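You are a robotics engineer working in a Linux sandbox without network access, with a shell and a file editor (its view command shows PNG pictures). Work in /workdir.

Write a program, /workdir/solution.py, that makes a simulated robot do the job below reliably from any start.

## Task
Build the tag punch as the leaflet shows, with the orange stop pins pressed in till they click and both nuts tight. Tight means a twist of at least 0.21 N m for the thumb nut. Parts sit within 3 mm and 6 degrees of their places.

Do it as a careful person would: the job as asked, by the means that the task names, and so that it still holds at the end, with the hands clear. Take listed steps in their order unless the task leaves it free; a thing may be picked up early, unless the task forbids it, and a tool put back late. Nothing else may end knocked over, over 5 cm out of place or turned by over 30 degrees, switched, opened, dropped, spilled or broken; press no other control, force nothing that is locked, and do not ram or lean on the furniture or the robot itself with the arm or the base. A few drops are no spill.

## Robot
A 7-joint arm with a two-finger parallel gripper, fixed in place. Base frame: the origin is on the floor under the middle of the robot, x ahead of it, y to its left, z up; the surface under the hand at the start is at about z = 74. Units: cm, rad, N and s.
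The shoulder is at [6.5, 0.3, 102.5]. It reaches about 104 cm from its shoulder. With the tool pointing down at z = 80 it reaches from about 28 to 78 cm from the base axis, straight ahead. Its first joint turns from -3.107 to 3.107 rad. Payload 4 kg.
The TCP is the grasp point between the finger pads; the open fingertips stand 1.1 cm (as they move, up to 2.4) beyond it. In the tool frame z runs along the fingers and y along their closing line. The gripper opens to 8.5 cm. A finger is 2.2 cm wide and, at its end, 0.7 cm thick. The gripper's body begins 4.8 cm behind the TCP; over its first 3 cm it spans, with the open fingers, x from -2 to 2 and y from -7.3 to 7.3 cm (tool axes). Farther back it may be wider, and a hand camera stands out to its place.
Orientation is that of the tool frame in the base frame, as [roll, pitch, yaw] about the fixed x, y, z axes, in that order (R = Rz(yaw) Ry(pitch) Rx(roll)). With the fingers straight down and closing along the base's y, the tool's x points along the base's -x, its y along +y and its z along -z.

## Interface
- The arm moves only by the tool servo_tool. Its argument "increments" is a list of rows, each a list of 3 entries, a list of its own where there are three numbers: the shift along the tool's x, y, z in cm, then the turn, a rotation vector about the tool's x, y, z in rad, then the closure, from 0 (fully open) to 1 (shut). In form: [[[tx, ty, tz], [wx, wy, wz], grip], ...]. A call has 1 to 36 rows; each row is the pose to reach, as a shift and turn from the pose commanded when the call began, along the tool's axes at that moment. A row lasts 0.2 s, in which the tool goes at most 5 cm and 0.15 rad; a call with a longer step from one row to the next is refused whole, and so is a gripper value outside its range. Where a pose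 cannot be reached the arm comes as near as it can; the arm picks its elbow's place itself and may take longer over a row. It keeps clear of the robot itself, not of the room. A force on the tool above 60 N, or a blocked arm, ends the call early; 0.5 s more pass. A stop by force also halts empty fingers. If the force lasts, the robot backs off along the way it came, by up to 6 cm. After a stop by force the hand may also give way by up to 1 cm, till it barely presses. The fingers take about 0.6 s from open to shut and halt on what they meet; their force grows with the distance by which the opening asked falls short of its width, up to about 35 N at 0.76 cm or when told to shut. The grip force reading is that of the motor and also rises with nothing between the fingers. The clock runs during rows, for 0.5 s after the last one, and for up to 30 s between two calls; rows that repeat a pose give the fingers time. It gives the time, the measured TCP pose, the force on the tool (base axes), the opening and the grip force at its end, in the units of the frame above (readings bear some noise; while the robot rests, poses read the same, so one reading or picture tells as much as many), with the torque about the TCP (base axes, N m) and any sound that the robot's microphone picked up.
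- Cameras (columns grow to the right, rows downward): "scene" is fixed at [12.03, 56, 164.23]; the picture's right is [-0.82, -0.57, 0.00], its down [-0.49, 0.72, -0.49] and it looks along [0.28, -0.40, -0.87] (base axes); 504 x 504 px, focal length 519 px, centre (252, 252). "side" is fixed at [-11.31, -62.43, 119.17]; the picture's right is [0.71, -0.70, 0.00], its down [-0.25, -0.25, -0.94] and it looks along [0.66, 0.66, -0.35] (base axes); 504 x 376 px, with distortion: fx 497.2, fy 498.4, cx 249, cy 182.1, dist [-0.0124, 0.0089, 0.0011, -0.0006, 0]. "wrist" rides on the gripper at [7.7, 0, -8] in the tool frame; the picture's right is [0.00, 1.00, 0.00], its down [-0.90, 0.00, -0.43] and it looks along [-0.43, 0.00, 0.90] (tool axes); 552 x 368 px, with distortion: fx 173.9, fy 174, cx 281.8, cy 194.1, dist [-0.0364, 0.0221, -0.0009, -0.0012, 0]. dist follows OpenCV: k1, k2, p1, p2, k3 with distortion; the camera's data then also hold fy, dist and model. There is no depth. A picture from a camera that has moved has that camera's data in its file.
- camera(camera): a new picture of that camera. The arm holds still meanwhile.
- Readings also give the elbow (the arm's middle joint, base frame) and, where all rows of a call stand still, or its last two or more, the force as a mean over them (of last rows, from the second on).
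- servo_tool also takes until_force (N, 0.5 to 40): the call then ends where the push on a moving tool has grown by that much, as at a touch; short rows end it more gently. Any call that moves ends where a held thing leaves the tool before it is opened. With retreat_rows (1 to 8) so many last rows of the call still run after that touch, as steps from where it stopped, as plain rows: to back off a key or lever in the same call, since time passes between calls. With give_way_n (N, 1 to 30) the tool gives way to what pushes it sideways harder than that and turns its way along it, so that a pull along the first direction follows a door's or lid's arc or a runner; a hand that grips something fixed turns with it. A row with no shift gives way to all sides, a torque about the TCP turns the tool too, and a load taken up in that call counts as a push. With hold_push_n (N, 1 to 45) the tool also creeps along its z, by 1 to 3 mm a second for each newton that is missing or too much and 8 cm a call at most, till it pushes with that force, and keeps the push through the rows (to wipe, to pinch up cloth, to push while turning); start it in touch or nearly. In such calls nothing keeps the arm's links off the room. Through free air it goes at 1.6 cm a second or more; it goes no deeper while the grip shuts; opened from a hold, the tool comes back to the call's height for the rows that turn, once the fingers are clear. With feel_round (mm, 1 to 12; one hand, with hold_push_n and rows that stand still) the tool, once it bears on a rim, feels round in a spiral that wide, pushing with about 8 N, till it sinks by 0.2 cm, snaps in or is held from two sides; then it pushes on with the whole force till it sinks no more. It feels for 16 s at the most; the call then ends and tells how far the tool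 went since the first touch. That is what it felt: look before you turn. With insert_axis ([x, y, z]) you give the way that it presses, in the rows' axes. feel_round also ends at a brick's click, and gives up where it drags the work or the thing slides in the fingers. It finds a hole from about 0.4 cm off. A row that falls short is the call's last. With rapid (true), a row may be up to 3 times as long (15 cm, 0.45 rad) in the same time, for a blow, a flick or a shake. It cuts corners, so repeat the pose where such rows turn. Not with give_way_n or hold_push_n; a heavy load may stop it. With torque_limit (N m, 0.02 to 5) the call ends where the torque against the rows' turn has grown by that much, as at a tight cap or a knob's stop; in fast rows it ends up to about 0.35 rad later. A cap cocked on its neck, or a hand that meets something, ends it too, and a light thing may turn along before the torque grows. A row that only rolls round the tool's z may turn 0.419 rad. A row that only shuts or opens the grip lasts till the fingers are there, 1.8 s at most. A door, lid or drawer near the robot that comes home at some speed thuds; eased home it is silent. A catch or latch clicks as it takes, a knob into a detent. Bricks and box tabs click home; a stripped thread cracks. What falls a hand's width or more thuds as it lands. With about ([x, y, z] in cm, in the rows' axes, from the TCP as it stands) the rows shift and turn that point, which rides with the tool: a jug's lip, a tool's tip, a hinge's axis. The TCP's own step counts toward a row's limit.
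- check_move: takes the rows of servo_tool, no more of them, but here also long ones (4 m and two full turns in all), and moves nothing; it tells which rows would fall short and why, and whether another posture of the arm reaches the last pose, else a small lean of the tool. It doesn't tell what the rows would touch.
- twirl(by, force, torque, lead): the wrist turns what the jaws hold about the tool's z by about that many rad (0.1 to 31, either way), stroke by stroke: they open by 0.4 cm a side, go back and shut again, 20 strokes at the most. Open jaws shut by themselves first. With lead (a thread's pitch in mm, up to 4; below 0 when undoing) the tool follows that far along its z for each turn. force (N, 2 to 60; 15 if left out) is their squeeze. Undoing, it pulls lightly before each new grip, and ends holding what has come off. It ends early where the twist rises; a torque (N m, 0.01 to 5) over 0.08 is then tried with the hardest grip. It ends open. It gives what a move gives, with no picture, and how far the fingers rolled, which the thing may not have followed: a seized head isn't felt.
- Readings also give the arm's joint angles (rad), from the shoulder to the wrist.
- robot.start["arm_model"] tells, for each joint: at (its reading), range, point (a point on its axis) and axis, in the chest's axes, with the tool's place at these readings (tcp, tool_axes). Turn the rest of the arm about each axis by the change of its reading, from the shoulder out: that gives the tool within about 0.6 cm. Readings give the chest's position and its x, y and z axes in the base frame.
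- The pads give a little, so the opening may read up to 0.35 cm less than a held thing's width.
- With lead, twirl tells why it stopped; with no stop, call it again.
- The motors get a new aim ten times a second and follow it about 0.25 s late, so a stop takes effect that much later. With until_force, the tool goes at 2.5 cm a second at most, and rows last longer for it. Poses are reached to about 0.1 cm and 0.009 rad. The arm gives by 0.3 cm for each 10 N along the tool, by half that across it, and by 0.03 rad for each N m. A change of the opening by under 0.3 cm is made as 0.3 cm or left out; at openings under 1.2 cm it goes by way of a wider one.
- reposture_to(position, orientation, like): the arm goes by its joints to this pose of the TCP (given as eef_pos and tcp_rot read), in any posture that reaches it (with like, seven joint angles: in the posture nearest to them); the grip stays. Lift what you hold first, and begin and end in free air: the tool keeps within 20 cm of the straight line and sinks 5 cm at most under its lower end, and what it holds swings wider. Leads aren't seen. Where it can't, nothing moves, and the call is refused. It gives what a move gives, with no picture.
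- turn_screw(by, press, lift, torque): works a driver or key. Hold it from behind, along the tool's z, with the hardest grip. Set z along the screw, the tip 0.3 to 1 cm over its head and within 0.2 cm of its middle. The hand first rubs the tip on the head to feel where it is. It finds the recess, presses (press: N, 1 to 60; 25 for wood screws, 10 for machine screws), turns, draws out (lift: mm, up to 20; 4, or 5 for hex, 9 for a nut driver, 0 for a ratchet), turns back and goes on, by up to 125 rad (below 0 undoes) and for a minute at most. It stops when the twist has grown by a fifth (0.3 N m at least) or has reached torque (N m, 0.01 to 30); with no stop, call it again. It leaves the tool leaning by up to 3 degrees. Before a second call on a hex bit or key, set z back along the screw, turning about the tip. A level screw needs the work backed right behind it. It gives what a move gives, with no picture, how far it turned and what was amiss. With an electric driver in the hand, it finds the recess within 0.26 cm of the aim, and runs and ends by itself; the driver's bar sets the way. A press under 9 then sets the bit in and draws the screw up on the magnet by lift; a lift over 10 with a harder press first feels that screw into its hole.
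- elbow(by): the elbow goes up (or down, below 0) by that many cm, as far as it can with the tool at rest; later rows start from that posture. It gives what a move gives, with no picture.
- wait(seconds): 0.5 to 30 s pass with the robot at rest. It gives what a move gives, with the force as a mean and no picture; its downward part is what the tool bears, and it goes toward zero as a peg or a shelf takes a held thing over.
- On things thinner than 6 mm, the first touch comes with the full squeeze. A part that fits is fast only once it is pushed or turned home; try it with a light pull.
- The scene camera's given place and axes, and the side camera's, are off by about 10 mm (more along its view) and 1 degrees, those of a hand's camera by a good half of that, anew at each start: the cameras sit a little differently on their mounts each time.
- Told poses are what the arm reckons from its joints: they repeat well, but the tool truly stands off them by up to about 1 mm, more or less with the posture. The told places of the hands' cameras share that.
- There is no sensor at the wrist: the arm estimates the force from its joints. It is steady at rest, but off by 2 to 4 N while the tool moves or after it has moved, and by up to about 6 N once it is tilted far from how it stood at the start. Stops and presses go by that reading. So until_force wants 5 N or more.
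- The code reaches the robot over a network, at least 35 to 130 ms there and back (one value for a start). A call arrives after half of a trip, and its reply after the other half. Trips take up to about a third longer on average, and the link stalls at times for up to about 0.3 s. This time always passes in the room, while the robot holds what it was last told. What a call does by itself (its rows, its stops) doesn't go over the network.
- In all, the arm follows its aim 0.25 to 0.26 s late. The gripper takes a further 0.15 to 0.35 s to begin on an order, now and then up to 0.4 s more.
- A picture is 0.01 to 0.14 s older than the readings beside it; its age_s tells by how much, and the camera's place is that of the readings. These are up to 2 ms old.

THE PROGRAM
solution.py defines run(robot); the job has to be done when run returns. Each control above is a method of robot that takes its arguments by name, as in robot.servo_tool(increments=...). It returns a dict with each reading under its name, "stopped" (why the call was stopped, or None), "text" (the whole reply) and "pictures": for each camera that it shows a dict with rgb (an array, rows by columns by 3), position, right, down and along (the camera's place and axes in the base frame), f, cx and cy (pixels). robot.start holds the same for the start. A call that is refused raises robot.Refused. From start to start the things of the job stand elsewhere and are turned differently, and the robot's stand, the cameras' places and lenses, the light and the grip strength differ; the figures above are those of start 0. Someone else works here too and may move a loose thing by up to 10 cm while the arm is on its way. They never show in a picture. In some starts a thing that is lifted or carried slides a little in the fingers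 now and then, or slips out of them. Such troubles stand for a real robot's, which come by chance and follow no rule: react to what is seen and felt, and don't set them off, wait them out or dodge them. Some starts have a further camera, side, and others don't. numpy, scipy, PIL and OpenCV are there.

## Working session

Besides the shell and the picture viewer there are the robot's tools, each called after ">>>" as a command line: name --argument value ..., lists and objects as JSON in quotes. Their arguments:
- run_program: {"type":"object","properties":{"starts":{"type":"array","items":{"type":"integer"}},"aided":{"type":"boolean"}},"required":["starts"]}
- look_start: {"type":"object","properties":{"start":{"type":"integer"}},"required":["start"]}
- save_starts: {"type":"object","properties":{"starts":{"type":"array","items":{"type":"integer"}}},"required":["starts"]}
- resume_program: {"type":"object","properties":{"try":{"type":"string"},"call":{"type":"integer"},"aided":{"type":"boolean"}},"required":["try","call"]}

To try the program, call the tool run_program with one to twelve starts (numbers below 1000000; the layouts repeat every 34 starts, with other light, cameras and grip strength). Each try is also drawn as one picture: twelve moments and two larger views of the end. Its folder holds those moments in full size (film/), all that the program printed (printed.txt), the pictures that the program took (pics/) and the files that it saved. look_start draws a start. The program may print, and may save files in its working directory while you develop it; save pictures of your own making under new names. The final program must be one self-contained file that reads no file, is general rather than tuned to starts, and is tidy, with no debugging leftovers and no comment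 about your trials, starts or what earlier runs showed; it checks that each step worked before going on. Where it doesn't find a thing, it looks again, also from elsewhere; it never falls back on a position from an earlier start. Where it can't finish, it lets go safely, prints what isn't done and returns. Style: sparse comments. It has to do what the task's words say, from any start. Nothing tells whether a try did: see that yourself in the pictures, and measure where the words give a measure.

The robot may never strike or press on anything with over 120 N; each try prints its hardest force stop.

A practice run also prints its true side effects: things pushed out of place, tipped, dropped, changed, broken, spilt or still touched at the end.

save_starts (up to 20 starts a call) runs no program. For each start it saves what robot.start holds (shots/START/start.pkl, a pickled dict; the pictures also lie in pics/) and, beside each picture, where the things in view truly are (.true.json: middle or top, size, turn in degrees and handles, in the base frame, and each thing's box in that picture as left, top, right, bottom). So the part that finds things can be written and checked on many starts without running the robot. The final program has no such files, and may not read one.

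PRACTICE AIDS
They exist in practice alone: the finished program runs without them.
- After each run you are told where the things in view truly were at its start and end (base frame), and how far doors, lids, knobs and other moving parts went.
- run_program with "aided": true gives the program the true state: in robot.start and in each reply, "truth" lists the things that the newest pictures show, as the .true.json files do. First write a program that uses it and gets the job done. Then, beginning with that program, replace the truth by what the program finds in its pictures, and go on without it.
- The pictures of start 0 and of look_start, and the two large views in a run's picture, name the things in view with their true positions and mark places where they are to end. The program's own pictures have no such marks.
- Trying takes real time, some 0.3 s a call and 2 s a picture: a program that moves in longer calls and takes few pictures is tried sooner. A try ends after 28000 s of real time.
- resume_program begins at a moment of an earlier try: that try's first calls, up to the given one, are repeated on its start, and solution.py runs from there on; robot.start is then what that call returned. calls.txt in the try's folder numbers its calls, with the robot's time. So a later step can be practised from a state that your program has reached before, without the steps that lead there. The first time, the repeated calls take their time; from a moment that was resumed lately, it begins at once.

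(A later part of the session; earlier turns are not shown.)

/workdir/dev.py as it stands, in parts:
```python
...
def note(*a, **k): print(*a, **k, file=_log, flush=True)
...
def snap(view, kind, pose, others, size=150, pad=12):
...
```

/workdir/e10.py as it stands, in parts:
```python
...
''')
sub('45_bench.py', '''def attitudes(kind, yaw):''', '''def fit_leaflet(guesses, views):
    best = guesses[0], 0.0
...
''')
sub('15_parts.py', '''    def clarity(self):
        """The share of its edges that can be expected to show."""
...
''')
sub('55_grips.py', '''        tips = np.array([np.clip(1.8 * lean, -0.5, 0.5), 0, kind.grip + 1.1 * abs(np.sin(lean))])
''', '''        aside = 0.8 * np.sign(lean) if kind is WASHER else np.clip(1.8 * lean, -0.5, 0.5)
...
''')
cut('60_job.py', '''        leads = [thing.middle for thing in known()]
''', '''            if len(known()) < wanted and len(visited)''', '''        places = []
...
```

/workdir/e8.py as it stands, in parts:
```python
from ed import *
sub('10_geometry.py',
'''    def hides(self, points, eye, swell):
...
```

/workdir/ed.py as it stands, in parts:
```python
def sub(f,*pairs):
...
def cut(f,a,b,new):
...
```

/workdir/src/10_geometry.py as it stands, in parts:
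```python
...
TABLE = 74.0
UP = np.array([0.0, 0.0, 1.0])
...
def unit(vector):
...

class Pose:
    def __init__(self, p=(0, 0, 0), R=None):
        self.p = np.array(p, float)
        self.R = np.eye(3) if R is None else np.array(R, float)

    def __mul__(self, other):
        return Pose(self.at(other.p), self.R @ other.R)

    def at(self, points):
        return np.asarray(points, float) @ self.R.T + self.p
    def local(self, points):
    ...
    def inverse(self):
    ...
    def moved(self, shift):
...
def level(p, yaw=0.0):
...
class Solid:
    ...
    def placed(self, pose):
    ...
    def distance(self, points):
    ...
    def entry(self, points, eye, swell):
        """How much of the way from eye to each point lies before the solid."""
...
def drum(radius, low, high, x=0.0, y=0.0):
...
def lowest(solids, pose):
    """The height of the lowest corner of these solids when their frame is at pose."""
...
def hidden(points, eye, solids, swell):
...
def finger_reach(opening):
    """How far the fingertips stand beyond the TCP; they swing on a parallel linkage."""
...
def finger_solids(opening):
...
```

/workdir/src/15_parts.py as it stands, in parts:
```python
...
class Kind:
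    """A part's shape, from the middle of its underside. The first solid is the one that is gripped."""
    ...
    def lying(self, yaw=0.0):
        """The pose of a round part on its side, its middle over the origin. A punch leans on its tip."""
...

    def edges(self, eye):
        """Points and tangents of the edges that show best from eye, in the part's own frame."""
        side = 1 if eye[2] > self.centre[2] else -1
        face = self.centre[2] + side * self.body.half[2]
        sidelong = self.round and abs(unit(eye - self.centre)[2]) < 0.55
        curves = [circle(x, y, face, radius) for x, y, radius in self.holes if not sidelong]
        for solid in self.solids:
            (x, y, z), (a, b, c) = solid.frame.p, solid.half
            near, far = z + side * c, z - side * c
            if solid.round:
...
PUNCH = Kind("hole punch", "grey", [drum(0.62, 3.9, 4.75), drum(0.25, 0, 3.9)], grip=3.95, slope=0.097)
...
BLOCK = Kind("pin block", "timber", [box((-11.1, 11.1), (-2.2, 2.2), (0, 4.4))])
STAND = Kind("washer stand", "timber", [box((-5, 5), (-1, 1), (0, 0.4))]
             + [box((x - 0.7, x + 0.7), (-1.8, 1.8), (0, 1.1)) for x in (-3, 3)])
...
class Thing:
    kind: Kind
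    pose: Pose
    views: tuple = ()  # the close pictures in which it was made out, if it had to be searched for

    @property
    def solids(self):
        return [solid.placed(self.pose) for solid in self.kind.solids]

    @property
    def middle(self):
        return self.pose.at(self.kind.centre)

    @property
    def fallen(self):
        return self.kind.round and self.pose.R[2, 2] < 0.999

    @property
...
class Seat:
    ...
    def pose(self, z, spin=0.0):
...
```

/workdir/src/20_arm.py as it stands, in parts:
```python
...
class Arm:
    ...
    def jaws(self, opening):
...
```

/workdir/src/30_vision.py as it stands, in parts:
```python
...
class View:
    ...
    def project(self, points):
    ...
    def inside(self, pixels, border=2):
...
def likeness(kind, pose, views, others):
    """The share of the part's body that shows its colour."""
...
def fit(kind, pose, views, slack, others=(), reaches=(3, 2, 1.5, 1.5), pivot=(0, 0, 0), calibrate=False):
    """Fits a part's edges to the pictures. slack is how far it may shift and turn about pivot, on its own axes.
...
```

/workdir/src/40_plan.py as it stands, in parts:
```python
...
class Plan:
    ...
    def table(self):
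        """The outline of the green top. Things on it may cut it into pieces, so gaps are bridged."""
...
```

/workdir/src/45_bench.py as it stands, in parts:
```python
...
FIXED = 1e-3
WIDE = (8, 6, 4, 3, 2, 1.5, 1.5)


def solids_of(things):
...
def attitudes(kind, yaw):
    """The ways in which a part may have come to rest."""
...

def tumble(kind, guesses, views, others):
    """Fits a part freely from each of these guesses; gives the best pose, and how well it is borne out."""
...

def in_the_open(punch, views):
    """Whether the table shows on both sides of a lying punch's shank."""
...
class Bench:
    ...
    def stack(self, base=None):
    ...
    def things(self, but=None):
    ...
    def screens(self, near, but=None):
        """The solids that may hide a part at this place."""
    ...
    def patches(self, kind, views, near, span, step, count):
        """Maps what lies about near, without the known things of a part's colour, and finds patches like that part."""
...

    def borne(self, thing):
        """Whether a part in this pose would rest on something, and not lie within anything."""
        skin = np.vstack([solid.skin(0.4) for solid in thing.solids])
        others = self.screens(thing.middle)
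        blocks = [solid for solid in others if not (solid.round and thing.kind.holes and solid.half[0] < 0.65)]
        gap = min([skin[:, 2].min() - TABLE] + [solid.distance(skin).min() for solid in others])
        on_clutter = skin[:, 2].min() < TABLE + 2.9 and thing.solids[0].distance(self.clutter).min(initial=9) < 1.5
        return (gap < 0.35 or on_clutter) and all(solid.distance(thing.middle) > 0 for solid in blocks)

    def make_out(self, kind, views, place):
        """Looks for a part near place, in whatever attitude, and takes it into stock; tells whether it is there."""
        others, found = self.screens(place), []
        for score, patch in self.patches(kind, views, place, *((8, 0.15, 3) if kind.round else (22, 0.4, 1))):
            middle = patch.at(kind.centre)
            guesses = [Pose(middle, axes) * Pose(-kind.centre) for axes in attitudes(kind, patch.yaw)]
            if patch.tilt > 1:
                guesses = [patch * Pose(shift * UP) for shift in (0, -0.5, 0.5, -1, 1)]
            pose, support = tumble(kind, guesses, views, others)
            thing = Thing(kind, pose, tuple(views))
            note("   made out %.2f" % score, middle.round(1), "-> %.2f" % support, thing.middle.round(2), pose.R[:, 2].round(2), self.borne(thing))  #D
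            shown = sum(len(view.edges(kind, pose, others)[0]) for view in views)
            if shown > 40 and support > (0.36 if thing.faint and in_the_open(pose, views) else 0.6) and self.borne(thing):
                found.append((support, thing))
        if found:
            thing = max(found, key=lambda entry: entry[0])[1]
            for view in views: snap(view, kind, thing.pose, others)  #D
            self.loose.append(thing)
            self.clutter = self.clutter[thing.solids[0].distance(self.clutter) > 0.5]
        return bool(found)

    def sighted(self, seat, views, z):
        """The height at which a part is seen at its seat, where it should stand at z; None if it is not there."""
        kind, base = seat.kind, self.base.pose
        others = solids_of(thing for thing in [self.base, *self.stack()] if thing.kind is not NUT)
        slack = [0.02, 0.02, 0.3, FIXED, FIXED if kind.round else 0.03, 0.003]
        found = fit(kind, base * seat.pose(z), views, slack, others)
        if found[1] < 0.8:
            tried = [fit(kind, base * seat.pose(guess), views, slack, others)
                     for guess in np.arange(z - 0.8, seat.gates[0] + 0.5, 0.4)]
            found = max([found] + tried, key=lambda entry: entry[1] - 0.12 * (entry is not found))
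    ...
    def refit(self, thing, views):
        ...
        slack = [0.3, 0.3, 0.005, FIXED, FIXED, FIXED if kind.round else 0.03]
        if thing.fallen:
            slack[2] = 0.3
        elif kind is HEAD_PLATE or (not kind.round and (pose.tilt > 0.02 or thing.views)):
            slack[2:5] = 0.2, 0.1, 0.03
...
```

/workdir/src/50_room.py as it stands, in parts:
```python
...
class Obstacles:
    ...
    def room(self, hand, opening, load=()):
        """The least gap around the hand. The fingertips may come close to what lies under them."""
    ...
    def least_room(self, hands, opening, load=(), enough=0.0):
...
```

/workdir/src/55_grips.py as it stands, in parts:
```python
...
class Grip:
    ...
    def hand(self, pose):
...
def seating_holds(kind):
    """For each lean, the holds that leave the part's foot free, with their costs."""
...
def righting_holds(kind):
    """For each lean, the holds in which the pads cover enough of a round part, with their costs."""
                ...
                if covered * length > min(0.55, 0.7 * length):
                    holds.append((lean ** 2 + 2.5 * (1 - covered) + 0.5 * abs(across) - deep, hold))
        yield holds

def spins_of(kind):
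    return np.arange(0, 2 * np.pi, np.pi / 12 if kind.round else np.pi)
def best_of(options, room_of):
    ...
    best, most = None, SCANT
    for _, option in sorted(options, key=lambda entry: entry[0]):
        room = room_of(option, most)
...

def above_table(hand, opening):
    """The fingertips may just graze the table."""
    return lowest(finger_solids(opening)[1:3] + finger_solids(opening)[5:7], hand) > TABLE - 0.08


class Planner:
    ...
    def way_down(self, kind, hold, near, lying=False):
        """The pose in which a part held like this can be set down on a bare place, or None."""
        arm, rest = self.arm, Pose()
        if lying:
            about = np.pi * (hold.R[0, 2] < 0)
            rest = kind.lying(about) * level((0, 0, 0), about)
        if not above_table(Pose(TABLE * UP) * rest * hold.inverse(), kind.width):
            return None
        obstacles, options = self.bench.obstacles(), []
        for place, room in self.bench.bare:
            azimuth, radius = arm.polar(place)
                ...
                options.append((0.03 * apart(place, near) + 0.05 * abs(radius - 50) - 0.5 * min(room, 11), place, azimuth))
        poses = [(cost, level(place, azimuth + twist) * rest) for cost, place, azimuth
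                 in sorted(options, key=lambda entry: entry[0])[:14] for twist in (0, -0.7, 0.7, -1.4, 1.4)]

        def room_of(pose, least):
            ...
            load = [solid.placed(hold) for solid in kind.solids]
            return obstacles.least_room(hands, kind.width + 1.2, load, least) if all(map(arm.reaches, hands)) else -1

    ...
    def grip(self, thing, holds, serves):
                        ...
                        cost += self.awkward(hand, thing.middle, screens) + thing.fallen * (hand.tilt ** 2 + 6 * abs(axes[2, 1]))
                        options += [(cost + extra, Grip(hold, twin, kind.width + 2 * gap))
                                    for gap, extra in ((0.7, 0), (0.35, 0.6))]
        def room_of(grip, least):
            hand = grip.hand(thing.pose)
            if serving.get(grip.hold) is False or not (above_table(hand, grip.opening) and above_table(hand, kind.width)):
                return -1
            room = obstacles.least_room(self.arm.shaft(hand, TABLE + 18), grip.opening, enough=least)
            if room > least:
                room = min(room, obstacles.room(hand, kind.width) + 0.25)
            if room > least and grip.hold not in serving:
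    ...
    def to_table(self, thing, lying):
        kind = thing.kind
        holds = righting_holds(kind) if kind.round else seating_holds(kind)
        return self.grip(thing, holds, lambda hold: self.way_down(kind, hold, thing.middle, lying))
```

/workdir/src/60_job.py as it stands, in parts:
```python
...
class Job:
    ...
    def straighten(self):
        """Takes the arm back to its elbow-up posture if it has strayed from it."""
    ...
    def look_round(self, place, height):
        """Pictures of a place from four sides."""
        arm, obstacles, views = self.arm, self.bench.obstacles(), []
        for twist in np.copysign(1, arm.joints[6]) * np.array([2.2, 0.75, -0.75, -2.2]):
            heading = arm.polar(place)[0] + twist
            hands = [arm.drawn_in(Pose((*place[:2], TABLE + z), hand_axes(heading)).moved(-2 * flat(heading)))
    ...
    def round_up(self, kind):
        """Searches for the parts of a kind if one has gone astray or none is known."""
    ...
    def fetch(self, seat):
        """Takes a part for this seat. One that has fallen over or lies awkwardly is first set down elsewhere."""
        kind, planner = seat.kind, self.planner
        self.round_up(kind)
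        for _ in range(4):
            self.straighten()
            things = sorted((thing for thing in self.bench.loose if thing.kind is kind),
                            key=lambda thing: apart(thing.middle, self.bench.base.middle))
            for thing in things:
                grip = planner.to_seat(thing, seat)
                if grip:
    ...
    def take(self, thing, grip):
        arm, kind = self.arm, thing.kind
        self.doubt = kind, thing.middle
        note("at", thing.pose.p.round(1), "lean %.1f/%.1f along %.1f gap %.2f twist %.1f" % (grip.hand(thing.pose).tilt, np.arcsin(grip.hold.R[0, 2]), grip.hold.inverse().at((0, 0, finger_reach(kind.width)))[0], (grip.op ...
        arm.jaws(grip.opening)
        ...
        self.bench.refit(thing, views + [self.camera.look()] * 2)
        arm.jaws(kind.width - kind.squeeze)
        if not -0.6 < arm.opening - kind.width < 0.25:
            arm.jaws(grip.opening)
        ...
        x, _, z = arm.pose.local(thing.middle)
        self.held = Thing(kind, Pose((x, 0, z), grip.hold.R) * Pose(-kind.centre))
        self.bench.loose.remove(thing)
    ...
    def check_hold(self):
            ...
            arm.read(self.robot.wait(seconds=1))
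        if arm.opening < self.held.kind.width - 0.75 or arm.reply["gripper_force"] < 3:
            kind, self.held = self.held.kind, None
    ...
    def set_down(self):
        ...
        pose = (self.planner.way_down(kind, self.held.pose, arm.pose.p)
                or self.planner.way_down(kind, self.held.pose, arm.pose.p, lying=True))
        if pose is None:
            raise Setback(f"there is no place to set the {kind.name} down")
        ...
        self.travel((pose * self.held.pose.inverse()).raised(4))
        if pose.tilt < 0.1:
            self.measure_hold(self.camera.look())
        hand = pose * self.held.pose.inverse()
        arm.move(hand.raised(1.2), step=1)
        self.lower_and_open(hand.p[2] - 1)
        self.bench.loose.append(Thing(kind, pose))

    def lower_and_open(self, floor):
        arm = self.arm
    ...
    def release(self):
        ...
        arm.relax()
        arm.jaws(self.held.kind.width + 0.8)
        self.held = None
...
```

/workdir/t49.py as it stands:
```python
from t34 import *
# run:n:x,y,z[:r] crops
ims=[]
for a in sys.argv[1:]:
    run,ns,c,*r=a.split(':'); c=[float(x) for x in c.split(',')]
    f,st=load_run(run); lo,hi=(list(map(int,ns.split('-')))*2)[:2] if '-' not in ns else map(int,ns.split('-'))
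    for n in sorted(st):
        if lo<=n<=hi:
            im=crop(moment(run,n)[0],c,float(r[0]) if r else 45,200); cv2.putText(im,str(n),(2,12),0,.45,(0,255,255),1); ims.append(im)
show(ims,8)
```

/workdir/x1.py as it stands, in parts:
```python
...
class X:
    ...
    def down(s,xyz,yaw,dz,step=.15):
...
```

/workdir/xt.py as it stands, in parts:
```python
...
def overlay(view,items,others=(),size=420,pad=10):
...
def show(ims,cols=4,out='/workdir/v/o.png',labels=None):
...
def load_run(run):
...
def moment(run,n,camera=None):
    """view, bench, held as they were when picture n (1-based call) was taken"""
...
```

View /workdir/v/o.png

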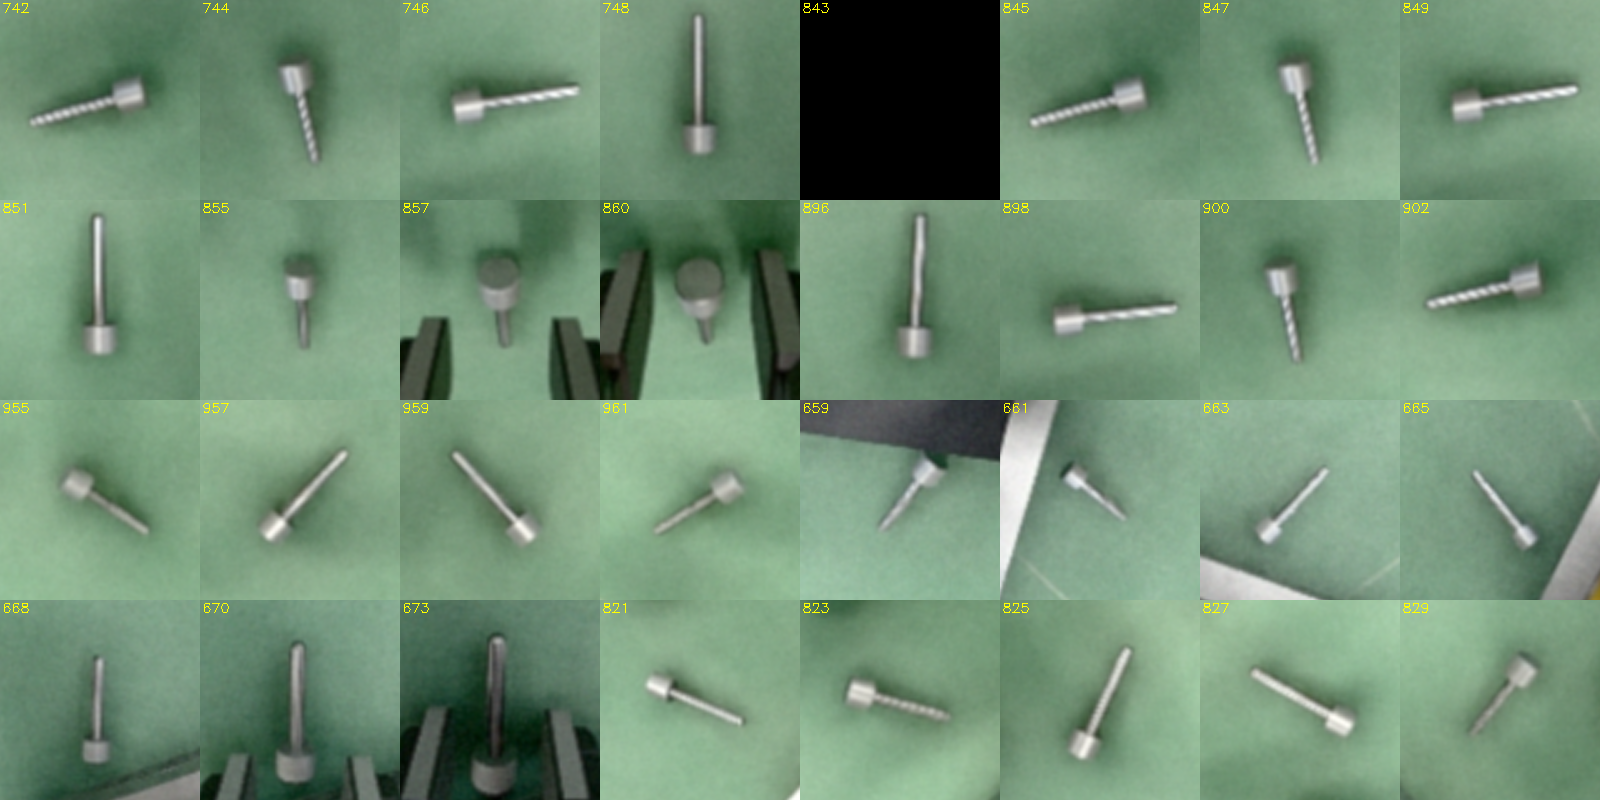

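```bash
cd /workdir && cat > t57.py <<'E'
from t39 import *
import xt
C=[('026_start47',(742,744,746,748),(20.54,40.54),(-.53,.84)),('026_start47',(845,847,849,851),(20.54,40.54),(-.53,.84)),('026_start47',(896,898,900,902),(20.12,40.15),(-.5,.86)),
('026_start47',(572,574,576,578),(24.87,38.38),(.71,.69)),('026_start43',(955,957,959,961),(65.6,25.93),(-.92,-.38)),('026_start38',(659,661,663,665),(50.29,46.56),(-.76,.65)),('026_start38',(707,709,711,713),(50.29,46.56),(-.76,.65)),('026_start43',(823,825,827,829),(25.15,29.18),(-.24,-.96))]
def tint(v,mode):
    L=cv2.GaussianBlur(v.light,(0,0),.4) if mode==2 else v.light
    v.light=(.3*(L+.002)/(L[...,1:2]+.002)).astype(np.float32)
def edges(self,kind,pose,others):
    eye=self.eye.p
    points,tangents=kind.edges(pose.local(eye)); points,tangents=pose.at(points),tangents@pose.R.T
    pixels=self.project(points)
    shown=self.inside(pixels,5)&~hidden(points,eye,self.fingers,.1)&~hidden(points,eye,others,-.02)
    along=unit(self.project(points+.01*tangents)-pixels)
    return points[shown],(along[:,::-1]*(1,-1))[shown]
View.edges=edges
ims=[]
for run,ns,c,ax in C:
    st=load_run(run)[1]; ns=[n for n in range(ns[0]-1,ns[-1]+2) if n in st]
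    v,b,_=moment(run,ns[0]); V=[moment(run,n,v.camera)[0] for n in ns]
    for w in V: tint(w,1)
    g=PUNCH.lying(np.arctan2(ax[1],ax[0])).moved((*c,TABLE)); others=b.screens(g.p); others=solids_of([b.base,*b.stack()])
    out=[]
    for H,S in ((.62,.25),(.56,.22),(.5,.2)):
        K=Kind('p','grey',[drum(H,3.9,4.75),drum(S,0,3.9)])
        p,s=fit(K,g,V,[FIXED,.3,.3,.1,FIXED,FIXED],others,(4,3,2,1.5),PUNCH.centre)
        q,t=fit(K,p,V,[.3,.3,.3,.1,.1,FIXED],others,(3,2,1.5),PUNCH.centre)
        out.append('%.2f %s z%+.2f ax%+.2f %.2f'%(s,p.at(PUNCH.centre)[:2].round(2),(q.at(PUNCH.centre)-p.at(PUNCH.centre))[2],q.R[2,2]-p.R[2,2],t))
        if H==.62: ims+=[overlay(w,[(K,p)],size=180) for w in V[:4]]
    print(run,ns[0],' | '.join(out))
    for w in V[:4]: pass
show(ims,8)
v=V[0]; 
E
python3 t57.py
```

```text
026_start47 742 0.51 [20.47 40.57] z+0.27 ax+0.10 0.56 | 0.67 [20.46 40.55] z+0.18 ax+0.04 0.70 | 0.61 [20.46 40.55] z+0.20 ax+0.04 0.65
026_start47 845 0.56 [20.44 40.59] z+0.23 ax+0.08 0.58 | 0.68 [20.44 40.57] z+0.21 ax+0.07 0.71 | 0.59 [20.45 40.56] z+0.23 ax+0.07 0.63
026_start47 896 0.48 [20.   40.26] z+0.25 ax+0.09 0.57 | 0.60 [19.98 40.25] z+0.17 ax+0.04 0.67 | 0.56 [19.99 40.24] z+0.26 ax+0.10 0.67
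026_start47 572 0.57 [24.94 38.44] z+0.26 ax+0.05 0.62 | 0.57 [24.91 38.44] z+0.24 ax+0.04 0.63 | 0.43 [24.77 38.35] z+0.31 ax+0.10 0.55
026_start43 955 0.53 [65.48 25.95] z+0.16 ax+0.05 0.57 | 0.57 [65.47 25.95] z+0.25 ax+0.06 0.62 | 0.57 [65.46 25.95] z+0.21 ax+0.04 0.61
026_start38 659 0.68 [50.22 46.6 ] z+0.30 ax+0.08 0.70 | 0.67 [50.21 46.59] z+0.24 ax+0.05 0.72 | 0.59 [50.19 46.59] z+0.62 ax+0.16 0.73
026_start38 707 0.60 [50.3  46.53] z+0.29 ax+0.06 0.64 | 0.61 [50.23 46.57] z+0.50 ax+0.13 0.65 | 0.52 [50.18 46.55] z+0.70 ax+0.16 0.63
026_start43 823 0.58 [25.11 29.04] z+0.12 ax+0.00 0.58 | 0.62 [25.12 29.07] z+0.23 ax+0.05 0.65 | 0.54 [25.1  29.08] z+0.30 ax+0.08 0.59
```

View /workdir/v/o.png

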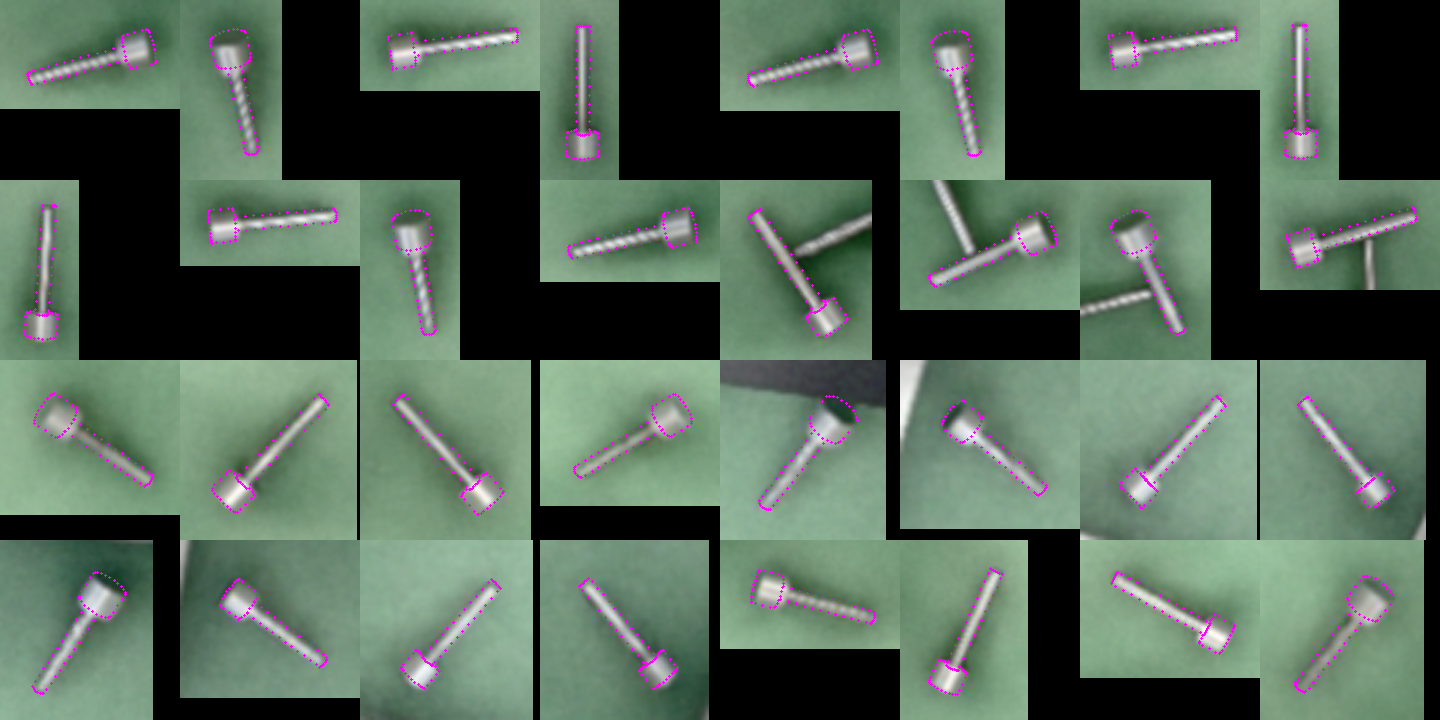

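```bash
cd /workdir && python3 lg2.py 'stop pin' 026_start40 | cut -c1-300 | head -40; python3 lg2.py 'rubber' 026_start59 | cut -c1-300 | head -20
```

```text
===== 026_start40
stop pin t212 #140 at [46.4 28.7 77.6] lean 0.0/0.0 along 0.0 gap 0.70 twist 0.2 [0.77 [-0.1   0.01 -0.  ]] [0.71 [ 0.03 -0.01 -0.  ]] [0.61 [-0.02  0.05 -0.  ]] open 1.4 held [0.02 0.   0.04]
INJECT 14   spin 1.57 twist -0.0 {#151 heard: thud left: injected} 
  SETBACK #152 the stop pin slipped out of the fingers ['mean force: [-0.41, -0.02, 0.14]']
stop pin t278 #183 leads
  search at [43.9 41.9 91.4] #184
   made out 0.78 [51.8 44.7 75.7] -> 0.63 [52.42 44.62 74.69] [ 0.68 -0.74  0.  ] True
  SETBACK #192 no stop pin lies where the fingers can take it []
stop pin t364 #222 leads
  search at [52.4 44.6 74.7] #223
   made out 0.66 [52.2 44.6 75.7] -> 0.49 [52.59 44.71 75.49] [-0.58  0.15 -0.8 ] True
  search at [38.4 46.9 79.7] #231
  search at [50.7 55.1 76.2] #239
  search at [64.4 39.4 78.7] #247
  search at [68.9 37.6 75.7] #255
  search at [42.9 62.6 80.2] #263
  search at [40.9 66.4 76.2] #271
  search at [22.7 89.4 78.2] #279
  SETBACK #287 a stop pin is nowhere to be seen []
stop pin t546 #319 leads
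  search at [52.4 44.6 74.7] #320
   made out 0.69 [52.4 44.4 75.7] -> 0.56 [52.41 44.56 74.69] [ 0.75 -0.67 -0.  ] True
  search at [38.2 47.4 79.7] #328
   made out 0.46 [38.1 47.5 79.7] -> 0.53 [38.43 47.24 78.62] [ 0.14 -0.38  0.91] True
  search at [66.2 38.4 77.2] #336
  search at [41.9 63.1 79.7] #344
  search at [40.2 66.9 76.7] #352
  search at [100.2  45.1  79.7] #360
  search at [100.2  49.6  78.2] #368
  search at [15.4 89.6 79.7] #376
  SETBACK #384 a stop pin is nowhere to be seen []
stop pin t729 #415 leads
  search at [52.4 44.6 74.7] #416
   made out 0.67 [52.2 44.4 75.7] -> 0.53 [52.4  44.54 74.69] [ 0.71 -0.71 -0.  ] True
  search at [38.2 47.1 79.7] #424
   made out 0.47 [38.1 47.4 79.2] -> 0.48 [38.41 47.22 78.63] [ 0.11 -0.39  0.91] True
  search at [65.7 38.4 78.7] #432
  search at [39.9 68.6 75.7] #440
  search at [53.7 92.4 79.7] #448
  search at [53.9 85.4 79.7] #456
===== 026_start59
rubber spring t514 #340 at [55.2 39.9 74. ] lean 0.0/0.0 along 0.0 gap 0.70 twist 0.1 [0.78 [ 0.13 -0.02  0.  ]] [0.75 [0.01 0.   0.  ]] [0.71 [-0.02 -0.02  0.  ]] open 2.57 held [0.   0.   0.02]
INJECT 14   spin 1.57 twist -0.2 {#351 heard: thud left: injected} 
  SETBACK #352 the rubber spring slipped out of the fingers ['mean force: [0.29, -0.23, 0.86]']
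rubber spring t585 #383 leads
  search at [31.7 55.7 75.2] #384
   made out 0.96 [31.6 55.7 75.7] -> 0.71 [31.75 55.76 75.22] [-0.  0.  1.] True
  search at [42.2 41.7 90.5] #392
  search at [47.  20.5 75.7] #400
   made out 0.95 [47.1 20.3 75.7] -> 0.68 [47.09 20.3  75.38] [-0.66 -0.75  0.  ] True
at [31.8 55.8 74. ] lean 0.0/0.0 along 0.0 gap 0.70 twist -0.1 [0.74 [ 0.05 -0.01  0.  ]] [0.75 [0.02 0.02 0.  ]] [0.76 [-0.01 -0.    0.  ]] open 2.51 held [0.   0.   0.01]
  spin 1.57 twist -0.2 hold[0.64 [-0.04 -0.05 -0.  ] [-0.     0.012  0.   ] | 0.68 [-0.06 -0.06 -0.03] 0.02] base[0.86 [0.03 0.04] -0.001] (0.3 0.4 -3.3 F-1)->10.21 F[-0. -0.  0.] (0.3 0.3 -3.0 F0)->4.67 F[-0.  1.  1.] seen[0.70 0.96 [-0.01  0.03  0.01]] 
rubber spring t674 #432 
  SETBACK #432 no rubber spring lies where the fingers can take it []
rubber spring t746 #463 leads
  search at [47.1 20.3 75.4] #464
   made out 0.95 [47.  20.2 75.7] -> 0.67 [47.08 20.3  75.38] [-0.66 -0.75  0.  ] True
  SETBACK #472 no rubber spring lies where the fingers can take it []
rubber spring t829 #503 leads
  search at [47.1 20.3 75.4] #504
```

```bash
cd /workdir && python3 t49.py 026_start40:184-192:52.4,44.6,74.7:70 026_start40:223-231:52.4,44.6,74.7:70 026_start59:464-472:47.1,20.3,75.4:90 026_start59:504-512:47.1,20.3,75.4:50
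```

```text
(no output)
```

View /workdir/v/o.png

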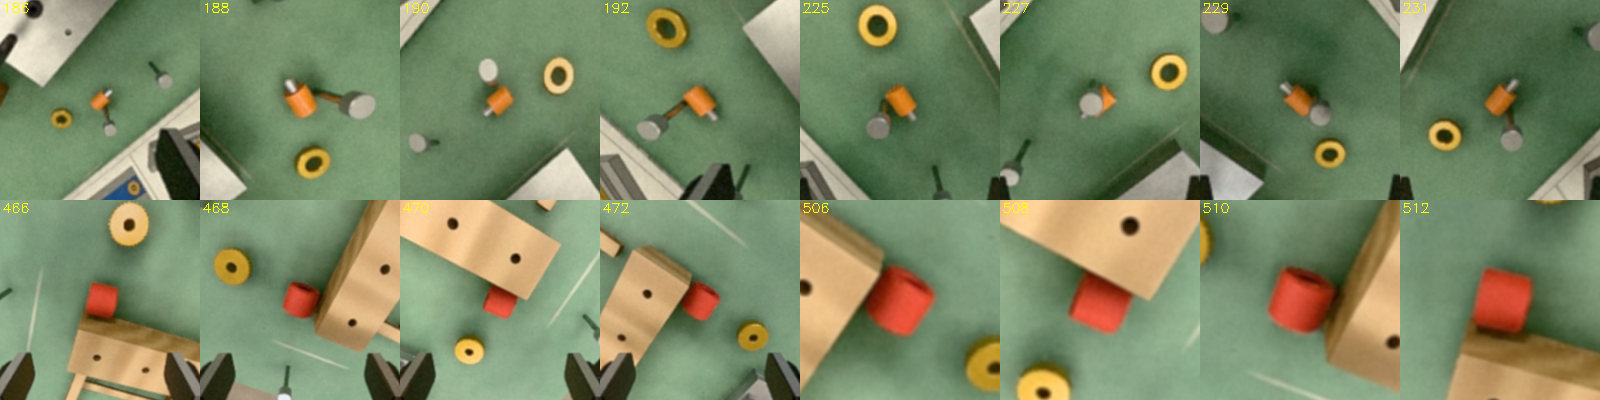

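```bash
cd /workdir && cp -r src bak/src_026 && cat > e11.py <<'E'
from ed import *
sub('15_parts.py',
'''    def edges(self, eye):
''','''    def across(self, hold):
        """The width between the fingers: a part is held by its sides, or else by its ends."""
        return self.height if abs(hold.R[1, 2]) > 0.7 else self.width

    def edges(self, eye):
''',
'''    @property
    def faint(self):
        return self.kind is PUNCH and self.pose.tilt > 1
''','''    @property
    def faint(self):
        return self.kind is PUNCH and self.pose.tilt > 1

    @property
    def rolling(self):
        """Whether it lies on its side on the bare table, its x axis pointing down."""
        return self.pose.R[2, 0] < -0.99 and abs(self.middle[2] - TABLE - self.kind.width / 2) < 0.04
''')
sub('45_bench.py',
'''WIDE = (8, 6, 4, 3, 2, 1.5, 1.5)
''','''WIDE = (8, 6, 4, 3, 2, 1.5, 1.5)
ROLLING = [FIXED, 0.3, 0.3, 0.1, FIXED, FIXED]
''')
cut('45_bench.py','def tumble(','def in_the_open','''def plain_rest(kind, pose):
    """The upright pose, or the one lying on the bare table, that a round part's pose is close to, and its slack."""
    x, y, z = middle = pose.at(kind.centre)
    axis = pose.R[:, 2]
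    if axis[2] > 0.95:
        on_table = z - kind.centre[2] < TABLE + 0.25
        yield Pose((x, y, TABLE) if on_table else middle - kind.centre), [0.3, 0.3, FIXED if on_table else 0.2] + [FIXED] * 3
    elif abs(axis[2]) < 0.35 and z < TABLE + kind.width / 2 + 0.7:
        yield kind.lying(np.arctan2(axis[1], axis[0])).moved((x, y, TABLE)), ROLLING


def tumble(kind, guesses, views, others):
    """Fits a part freely from each of these guesses; gives the best pose, and how well it is borne out."""
    free = [0.5, 0.5, 0.5] + ([0.4, 0.4, FIXED] if kind.round else [0.2, 0.08, 0.05])

    def tried(pose, slack, reaches=(3, 2, 1.5, 1.5)):
        pose, support = fit(kind, pose, views, slack, others, reaches, kind.centre)
        sunk = TABLE - min(solid.placed(pose).skin(0.5)[:, 2].min() for solid in kind.solids)
        return support * min(1.0, 0.4 + likeness(kind, pose, views, others)) - max(sunk - 0.15, 0), pose

    first = sorted((tried(pose, free, (5, 3) if kind.round else WIDE[:4]) for pose in guesses), key=score_of)[::-1]
    support, pose = max((tried(pose, free) for _, pose in first[:5]), key=score_of)
    if kind.reversible and pose.R[2, 2] < 0:
        pose = pose * kind.flip
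    # Where it fits nearly as well, a round part is taken to stand upright, or to lie on the bare table.
    starts = [pose] + [guess for guess in guesses if kind is PUNCH and guess.tilt > 1]
    plain = [tried(*rest) for start in starts if kind.round for rest in plain_rest(kind, start)]
    if plain:
        plain_support, plain_pose = max(plain, key=score_of)
        if plain_support > support - (0.15 if kind is PUNCH else 0.08) or pose.R[2, 2] > 0.998:
            return max(support, plain_support), plain_pose
    return support, pose


''')
sub('10_geometry.py','''class Pose:
''','''def score_of(entry):
    return entry[0]


class Pose:
''')
cut('45_bench.py','    def borne(','    def sighted','''    def borne(self, thing):
        """Whether a part in this pose would rest on something, and not lie within anything."""
        skin = np.vstack([solid.skin(0.4) for solid in thing.solids])
        others = self.screens(thing.middle)
        blocks = [solid for solid in others if not (solid.round and thing.kind.holes and solid.half[0] < 0.65)]
        gaps = np.min([skin[:, 2] - TABLE] + [solid.distance(skin) for solid in others], 0)
        props = skin[gaps < 0.35, :2].astype(np.float32)
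        steady = len(props) > 0 and cv2.pointPolygonTest(cv2.convexHull(props), thing.middle[:2].tolist(), True) > -1.5
        on_clutter = skin[:, 2].min() < TABLE + 2.9 and thing.solids[0].distance(self.clutter).min(initial=9) < 1.5
        return (steady or on_clutter) and all(solid.distance(thing.middle) > 0 for solid in blocks)

    def crowding(self, things):
        """The other loose parts that lie close to these."""
        return [other for other in self.loose if other.kind not in (things[0].kind, BLOCK, STAND)
                and any(other.solids[0].distance(thing.middle) < 5 for thing in things)]

    def make_out(self, kind, views, place):
        """Looks for a part near place, in whatever attitude, and takes it into stock; tells whether it is there."""
        others, found = self.screens(place), []
        for match, patch in self.patches(kind, views, place, *((8, 0.15, 3) if kind.round else (22, 0.4, 1))):
            middle = patch.at(kind.centre)
            guesses = [Pose(middle, axes) * Pose(-kind.centre) for axes in attitudes(kind, patch.yaw)]
            if patch.tilt > 1:
                guesses = [patch * Pose(shift * UP) for shift in (0, -0.5, 0.5, -1, 1)]
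            support, pose = tumble(kind, guesses, views, others)
            thing, evidence = Thing(kind, pose, tuple(views)), support + 0.5 * match
            note("   made out %.2f" % match, middle.round(1), "-> %.2f" % support, thing.middle.round(2), pose.R[:, 2].round(2), self.borne(thing))  #D
            shown = sum(len(view.edges(kind, pose, others)[0]) for view in views)
            clear = support > 0.6 or evidence > (0.66 if thing.faint and in_the_open(pose, views) else 0.85)
            if shown > 40 and clear and self.borne(thing):
                found.append((evidence, thing))
        if found:
            thing = max(found, key=score_of)[1]
            for view in views: snap(view, kind, thing.pose, others)  #D
            self.loose.append(thing)
            self.clutter = self.clutter[thing.solids[0].distance(self.clutter) > 0.5]
        return bool(found)

''')
sub('45_bench.py','''        if thing.fallen:
            slack[2] = 0.3
''','''        if thing.rolling:
            slack = ROLLING
        elif thing.fallen:
            slack[2] = 0.3
''')
sub('55_grips.py',
'''def spins_of(kind):''','''def endwise_holds(kind):
    """The holds by a round part's two ends, with their costs."""
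    for side in (1, -1):
        axes = np.array([[0, 0, 1.0], [side, 0, 0], [0, side, 0]])
        yield [(4 + abs(across) - deep,
                Pose(kind.height / 2 * UP + axes @ (across, 0, deep - finger_reach(kind.height)), axes).inverse())
               for across in (0, -0.4, 0.4, -0.8, 0.8) for deep in (0.1, 0.25, 0.5)]


def spins_of(kind):''',
'''holds.append((lean ** 2 + 2.5 * (1 - covered) + 0.5 * abs(across) - deep, hold))''',
'''holds.append((lean ** 2 + 0.5 * (lean < -0.5) + 2.5 * (1 - covered) + 0.5 * abs(across) - deep, hold))''',
'''def above_table(hand, opening):
    """The fingertips may just graze the table."""
    return lowest(finger_solids(opening)[1:3] + finger_solids(opening)[5:7], hand) > TABLE - 0.08
''','''def sunk(hand, opening):
    """How far the fingertips would have to go into the table; they may just graze it."""
    return max(0.0, TABLE - 0.08 - lowest(finger_solids(opening)[1:3] + finger_solids(opening)[5:7], hand))
''',
'''        """The pose in which a part held like this can be set down on a bare place, or None."""
        arm, rest = self.arm, Pose()
        if lying:
            about = np.pi * (hold.R[0, 2] < 0)
            rest = kind.lying(about) * level((0, 0, 0), about)
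        if not above_table(Pose(TABLE * UP) * rest * hold.inverse(), kind.width):
            return None
''','''        """The pose in which a part held like this can be set down on a bare place, or None.

        A lying part is best laid with its top away from the robot; from there it is righted most easily."""
        arm, width = self.arm, kind.across(hold)
        rest = kind.lying() * level((0, 0, 0), -np.arctan2(hold.R[2, 1], hold.R[2, 0])) if lying else Pose()
        short = sunk(Pose(TABLE * UP) * rest * hold.inverse(), width)
        if short > (0.6 if lying else 0.1):
            return None
''',
'''        poses = [(cost, level(place, azimuth + twist) * rest) for cost, place, azimuth
                 in sorted(options, key=lambda entry: entry[0])[:14] for twist in (0, -0.7, 0.7, -1.4, 1.4)]
''','''        poses = [(cost + lying * abs(twist), level(place + short * UP, azimuth + twist) * rest) for cost, place, azimuth
                 in sorted(options, key=score_of)[:14] for twist in (0, -0.7, 0.7, -1.4, 1.4)]
''',
'obstacles.least_room(hands, kind.width + 1.2, load, least)','obstacles.least_room(hands, width + 1.2, load, least)',
'Grip(hold, twin, kind.width + 2 * gap)','Grip(hold, twin, kind.across(hold) + 2 * gap)',
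'''            hand = grip.hand(thing.pose)
            if serving.get(grip.hold) is False or not (above_table(hand, grip.opening) and above_table(hand, kind.width)):
''','''            hand, width = grip.hand(thing.pose), kind.across(grip.hold)
            if serving.get(grip.hold) is False or sunk(hand, grip.opening) or sunk(hand, width):
''',
'obstacles.room(hand, kind.width) + 0.25','obstacles.room(hand, width) + 0.25',
'''        holds = righting_holds(kind) if kind.round else seating_holds(kind)
''','''        holds = [*righting_holds(kind), *(endwise_holds(kind) if lying else ())] if kind.round else seating_holds(kind)
''',
'sorted(options, key=lambda entry: entry[0]):','sorted(options, key=score_of):')
sub('60_job.py',
'''        for twist in np.copysign(1, arm.joints[6]) * np.array([2.2, 0.75, -0.75, -2.2]):
''','''        for twist in np.copysign(1, arm.joints[6]) * np.array([2.2, 0.75, -0.75, -2.2]) + (0.3, 0, -0.3)[self.surveys % 3]:
''',
'''        """Takes a part for this seat. One that has fallen over or lies awkwardly is first set down elsewhere."""
        kind, planner = seat.kind, self.planner
        self.round_up(kind)
        for _ in range(4):
            self.straighten()
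''','''        """Takes a part for this seat. If it lies awkwardly, it or its neighbour is first set down elsewhere."""
        kind, planner = seat.kind, self.planner
        for _ in range(5):
            self.round_up(kind)
            self.straighten()
''',
'''            for thing in things:
                grip = planner.to_table''','''            for thing in things + self.bench.crowding(things):
                grip = planner.to_table''',
'''        arm, kind = self.arm, thing.kind
        self.doubt = kind, thing.middle
''','''        arm, kind, width = self.arm, thing.kind, thing.kind.across(grip.hold)
        self.doubt = kind, thing.middle
''',
'(grip.opening - kind.width) / 2, arm.twist','(grip.opening - width) / 2, arm.twist',
'''        arm.jaws(kind.width - kind.squeeze)
        if not -0.6 < arm.opening - kind.width < 0.25:''','''        arm.jaws(width - kind.squeeze)
        if not -0.6 < arm.opening - width < 0.25:''',
'Pose((x, 0, z), grip.hold.R)','Pose((x, grip.hold.at(kind.centre)[1], z), grip.hold.R)',
'arm.opening < self.held.kind.width - 0.75','arm.opening < self.held.kind.across(self.held.pose) - 0.75',
'arm.jaws(self.held.kind.width + 0.8)','arm.jaws(self.held.kind.across(self.held.pose) + 0.8)',
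'''                or self.planner.way_down(kind, self.held.pose, arm.pose.p, lying=True))
        if pose is None:''','''                or (kind.round and self.planner.way_down(kind, self.held.pose, arm.pose.p, lying=True)))
        if not pose:''',
'''        self.bench.loose.append(Thing(kind, pose))
''','''        if pose.tilt < 0.1:
            self.bench.loose.append(Thing(kind, pose))
        else:
            place = pose.at(kind.centre)
            arm.jaws(8.5)
            if not self.bench.make_out(kind, self.look_round(place, 9), place):
                self.doubt = kind, place
''')
E
python3 e11.py && grep -n "above_table\|key=lambda entry" src/*.py | cut -c1-150; cat t33.py | head -40; cat t47.py
```

```text
src/40_plan.py:128:        for score, pose in sorted(found, key=lambda entry: -entry[0] - 0.15 * entry[1].tilt):
src/40_plan.py:150:        return [pose for _, pose in sorted(found, key=lambda entry: -entry[0])[:12]]
src/45_bench.py:33:        best = max(best, fit(LEAFLET, guess, views, [1, 0.5, 0.5, 0.02, FIXED, 0.03], (), WIDE), key=lambda entry: entry[1])
src/45_bench.py:126:        pose, support, camera.mount = max(found, key=lambda entry: entry[1])
src/45_bench.py:150:            found.sort(key=lambda entry: -entry[0])
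src/45_bench.py:175:        found.sort(key=lambda entry: apart(entry[1], near) / 80 - entry[0])
src/45_bench.py:226:            found = max([found] + tried, key=lambda entry: entry[1] - 0.12 * (entry is not found))
src/60_job.py:211:                   key=lambda entry: entry[1])
# offline: make_out on close views vs truth
from t23 import *
import xt,copy
from multiprocessing import Pool
def setup(s):
    run=f'024_start{s}'; d=pickle.load(open(f'runs/{run}/collect.pkl','rb'))
    v,bench,_=moment(run,d['close'][0][1][0]); return run,d,v.camera,bench
def one(s):
    run,d,cam,bench=setup(s); out=[]; xt.note=lambda *a,**k:None
    f,_=load_run(run); arm=Arm(f); xt._tape=[]
    sv=[moment(run,n,cam)[0] for n in d['second']]
    plan=Plan(sv,(35,10),85,.5,bench.leaflet.solids); bench.bare=plan.bare_places(bench.outline)
    rest=[x.kind for x in SEATS[len(bench.fitted):]]; bench.take_stock(sv,rest); loose=list(bench.loose)
    for t,ns in d['close']:
        kind=KIND(t['name']); c=np.array(t['centre']); views=[moment(run,n,cam)[0] for n in ns]
        known=[x for x in loose if x.kind is kind and apart(x.middle,c)<1.2]
        bench.loose=[x for x in loose if x not in known]; n0=len(bench.loose); t0=time.time()
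        L=bench.leads(kind,sv,c); rank=next((i for i,p in enumerate(L) if apart(p,c)<3),None)
        ok=bench.make_out(kind,views,c); th=bench.loose[-1] if ok else None
        line=f"{s} {t['name'][:12]:12s} {np.round(c-(0,0,74),1)} tilt{t['tilt']:4d} stock{len(known)} lead{rank} "
        if th:
            mid=th.pose.at((0,0,kind.height/2)); line+='err %s tilt %d'%(np.round(mid-c,1),np.degrees(np.arccos(th.pose.R[2,2])))
            seat=next(x for x in SEATS[len(bench.fitted):] if x.kind is kind); pl=Planner(arm,bench)
            line+=' '+('seat' if pl.to_seat(th,seat) else 'up' if pl.to_table(th,False) else 'lie' if pl.to_table(th,True) else 'NOGRIP')
        else: line+='MISSED'
        im=overlay(views[0],[(kind,th.pose if th else Pose(c-kind.centre))],(),150,14)
        out.append((line+' %.0fs'%(time.time()-t0),im))
    return out
if __name__=='__main__':
    with Pool(2) as p: R=sum(p.map(one,[int(a) for a in sys.argv[1:]] or (27,28,29,30,31,32,33,8,10)),[])
    for i,(l,_) in enumerate(R):
        if not ('stock1' in l and ' seat' in l and 'tilt 0' in l): print(i,l)
    show([im for _,im in R],10,labels=[str(i) for i in range(len(R))])
from t42 import *
for i in (11,25,43,44,41,45):
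    b,arm=bench_of(f'p{i}'); n=pickle.load(open(f'v/benchp{i}.pkl','rb'))['fitted']; b.fitted=[Thing(s.kind,s.pose(s.z)) for s in SEATS[:n]]
    th=b.loose[-1]; pl=Planner(arm,b); ob=b.obstacles(th)
    print(i,'polar',np.round(arm.polar(th.middle),2),'fitted',n,[x.kind.name for x in b.loose if apart(x.middle,th.middle)<9])
    yaw=np.arctan2(th.pose.R[1,2],th.pose.R[0,2])
    for h in (yaw,yaw+np.pi):
        row=''
        for lean in (-.9,-.6,-.3,0,.3,.6,.9):
            ax=hand_axes(h,lean); hand=Pose(th.middle+(0,0,-.3+1.1*abs(np.sin(lean)))-finger_reach(1.24)*ax[:,2],ax)
            row+=' %5.2f%s'%(ob.least_room(arm.shaft(hand,92),1.94,enough=-9),' ' if arm.reaches(hand) and arm.reaches(hand.raised(4)) else '!')
        print('   twist %.2f'%arm.twist(hand),row)
    print('  ',[bool(x) for x in (pl.to_seat(th,SEATS[12]),pl.to_table(th,False),pl.to_table(th,True))])
```

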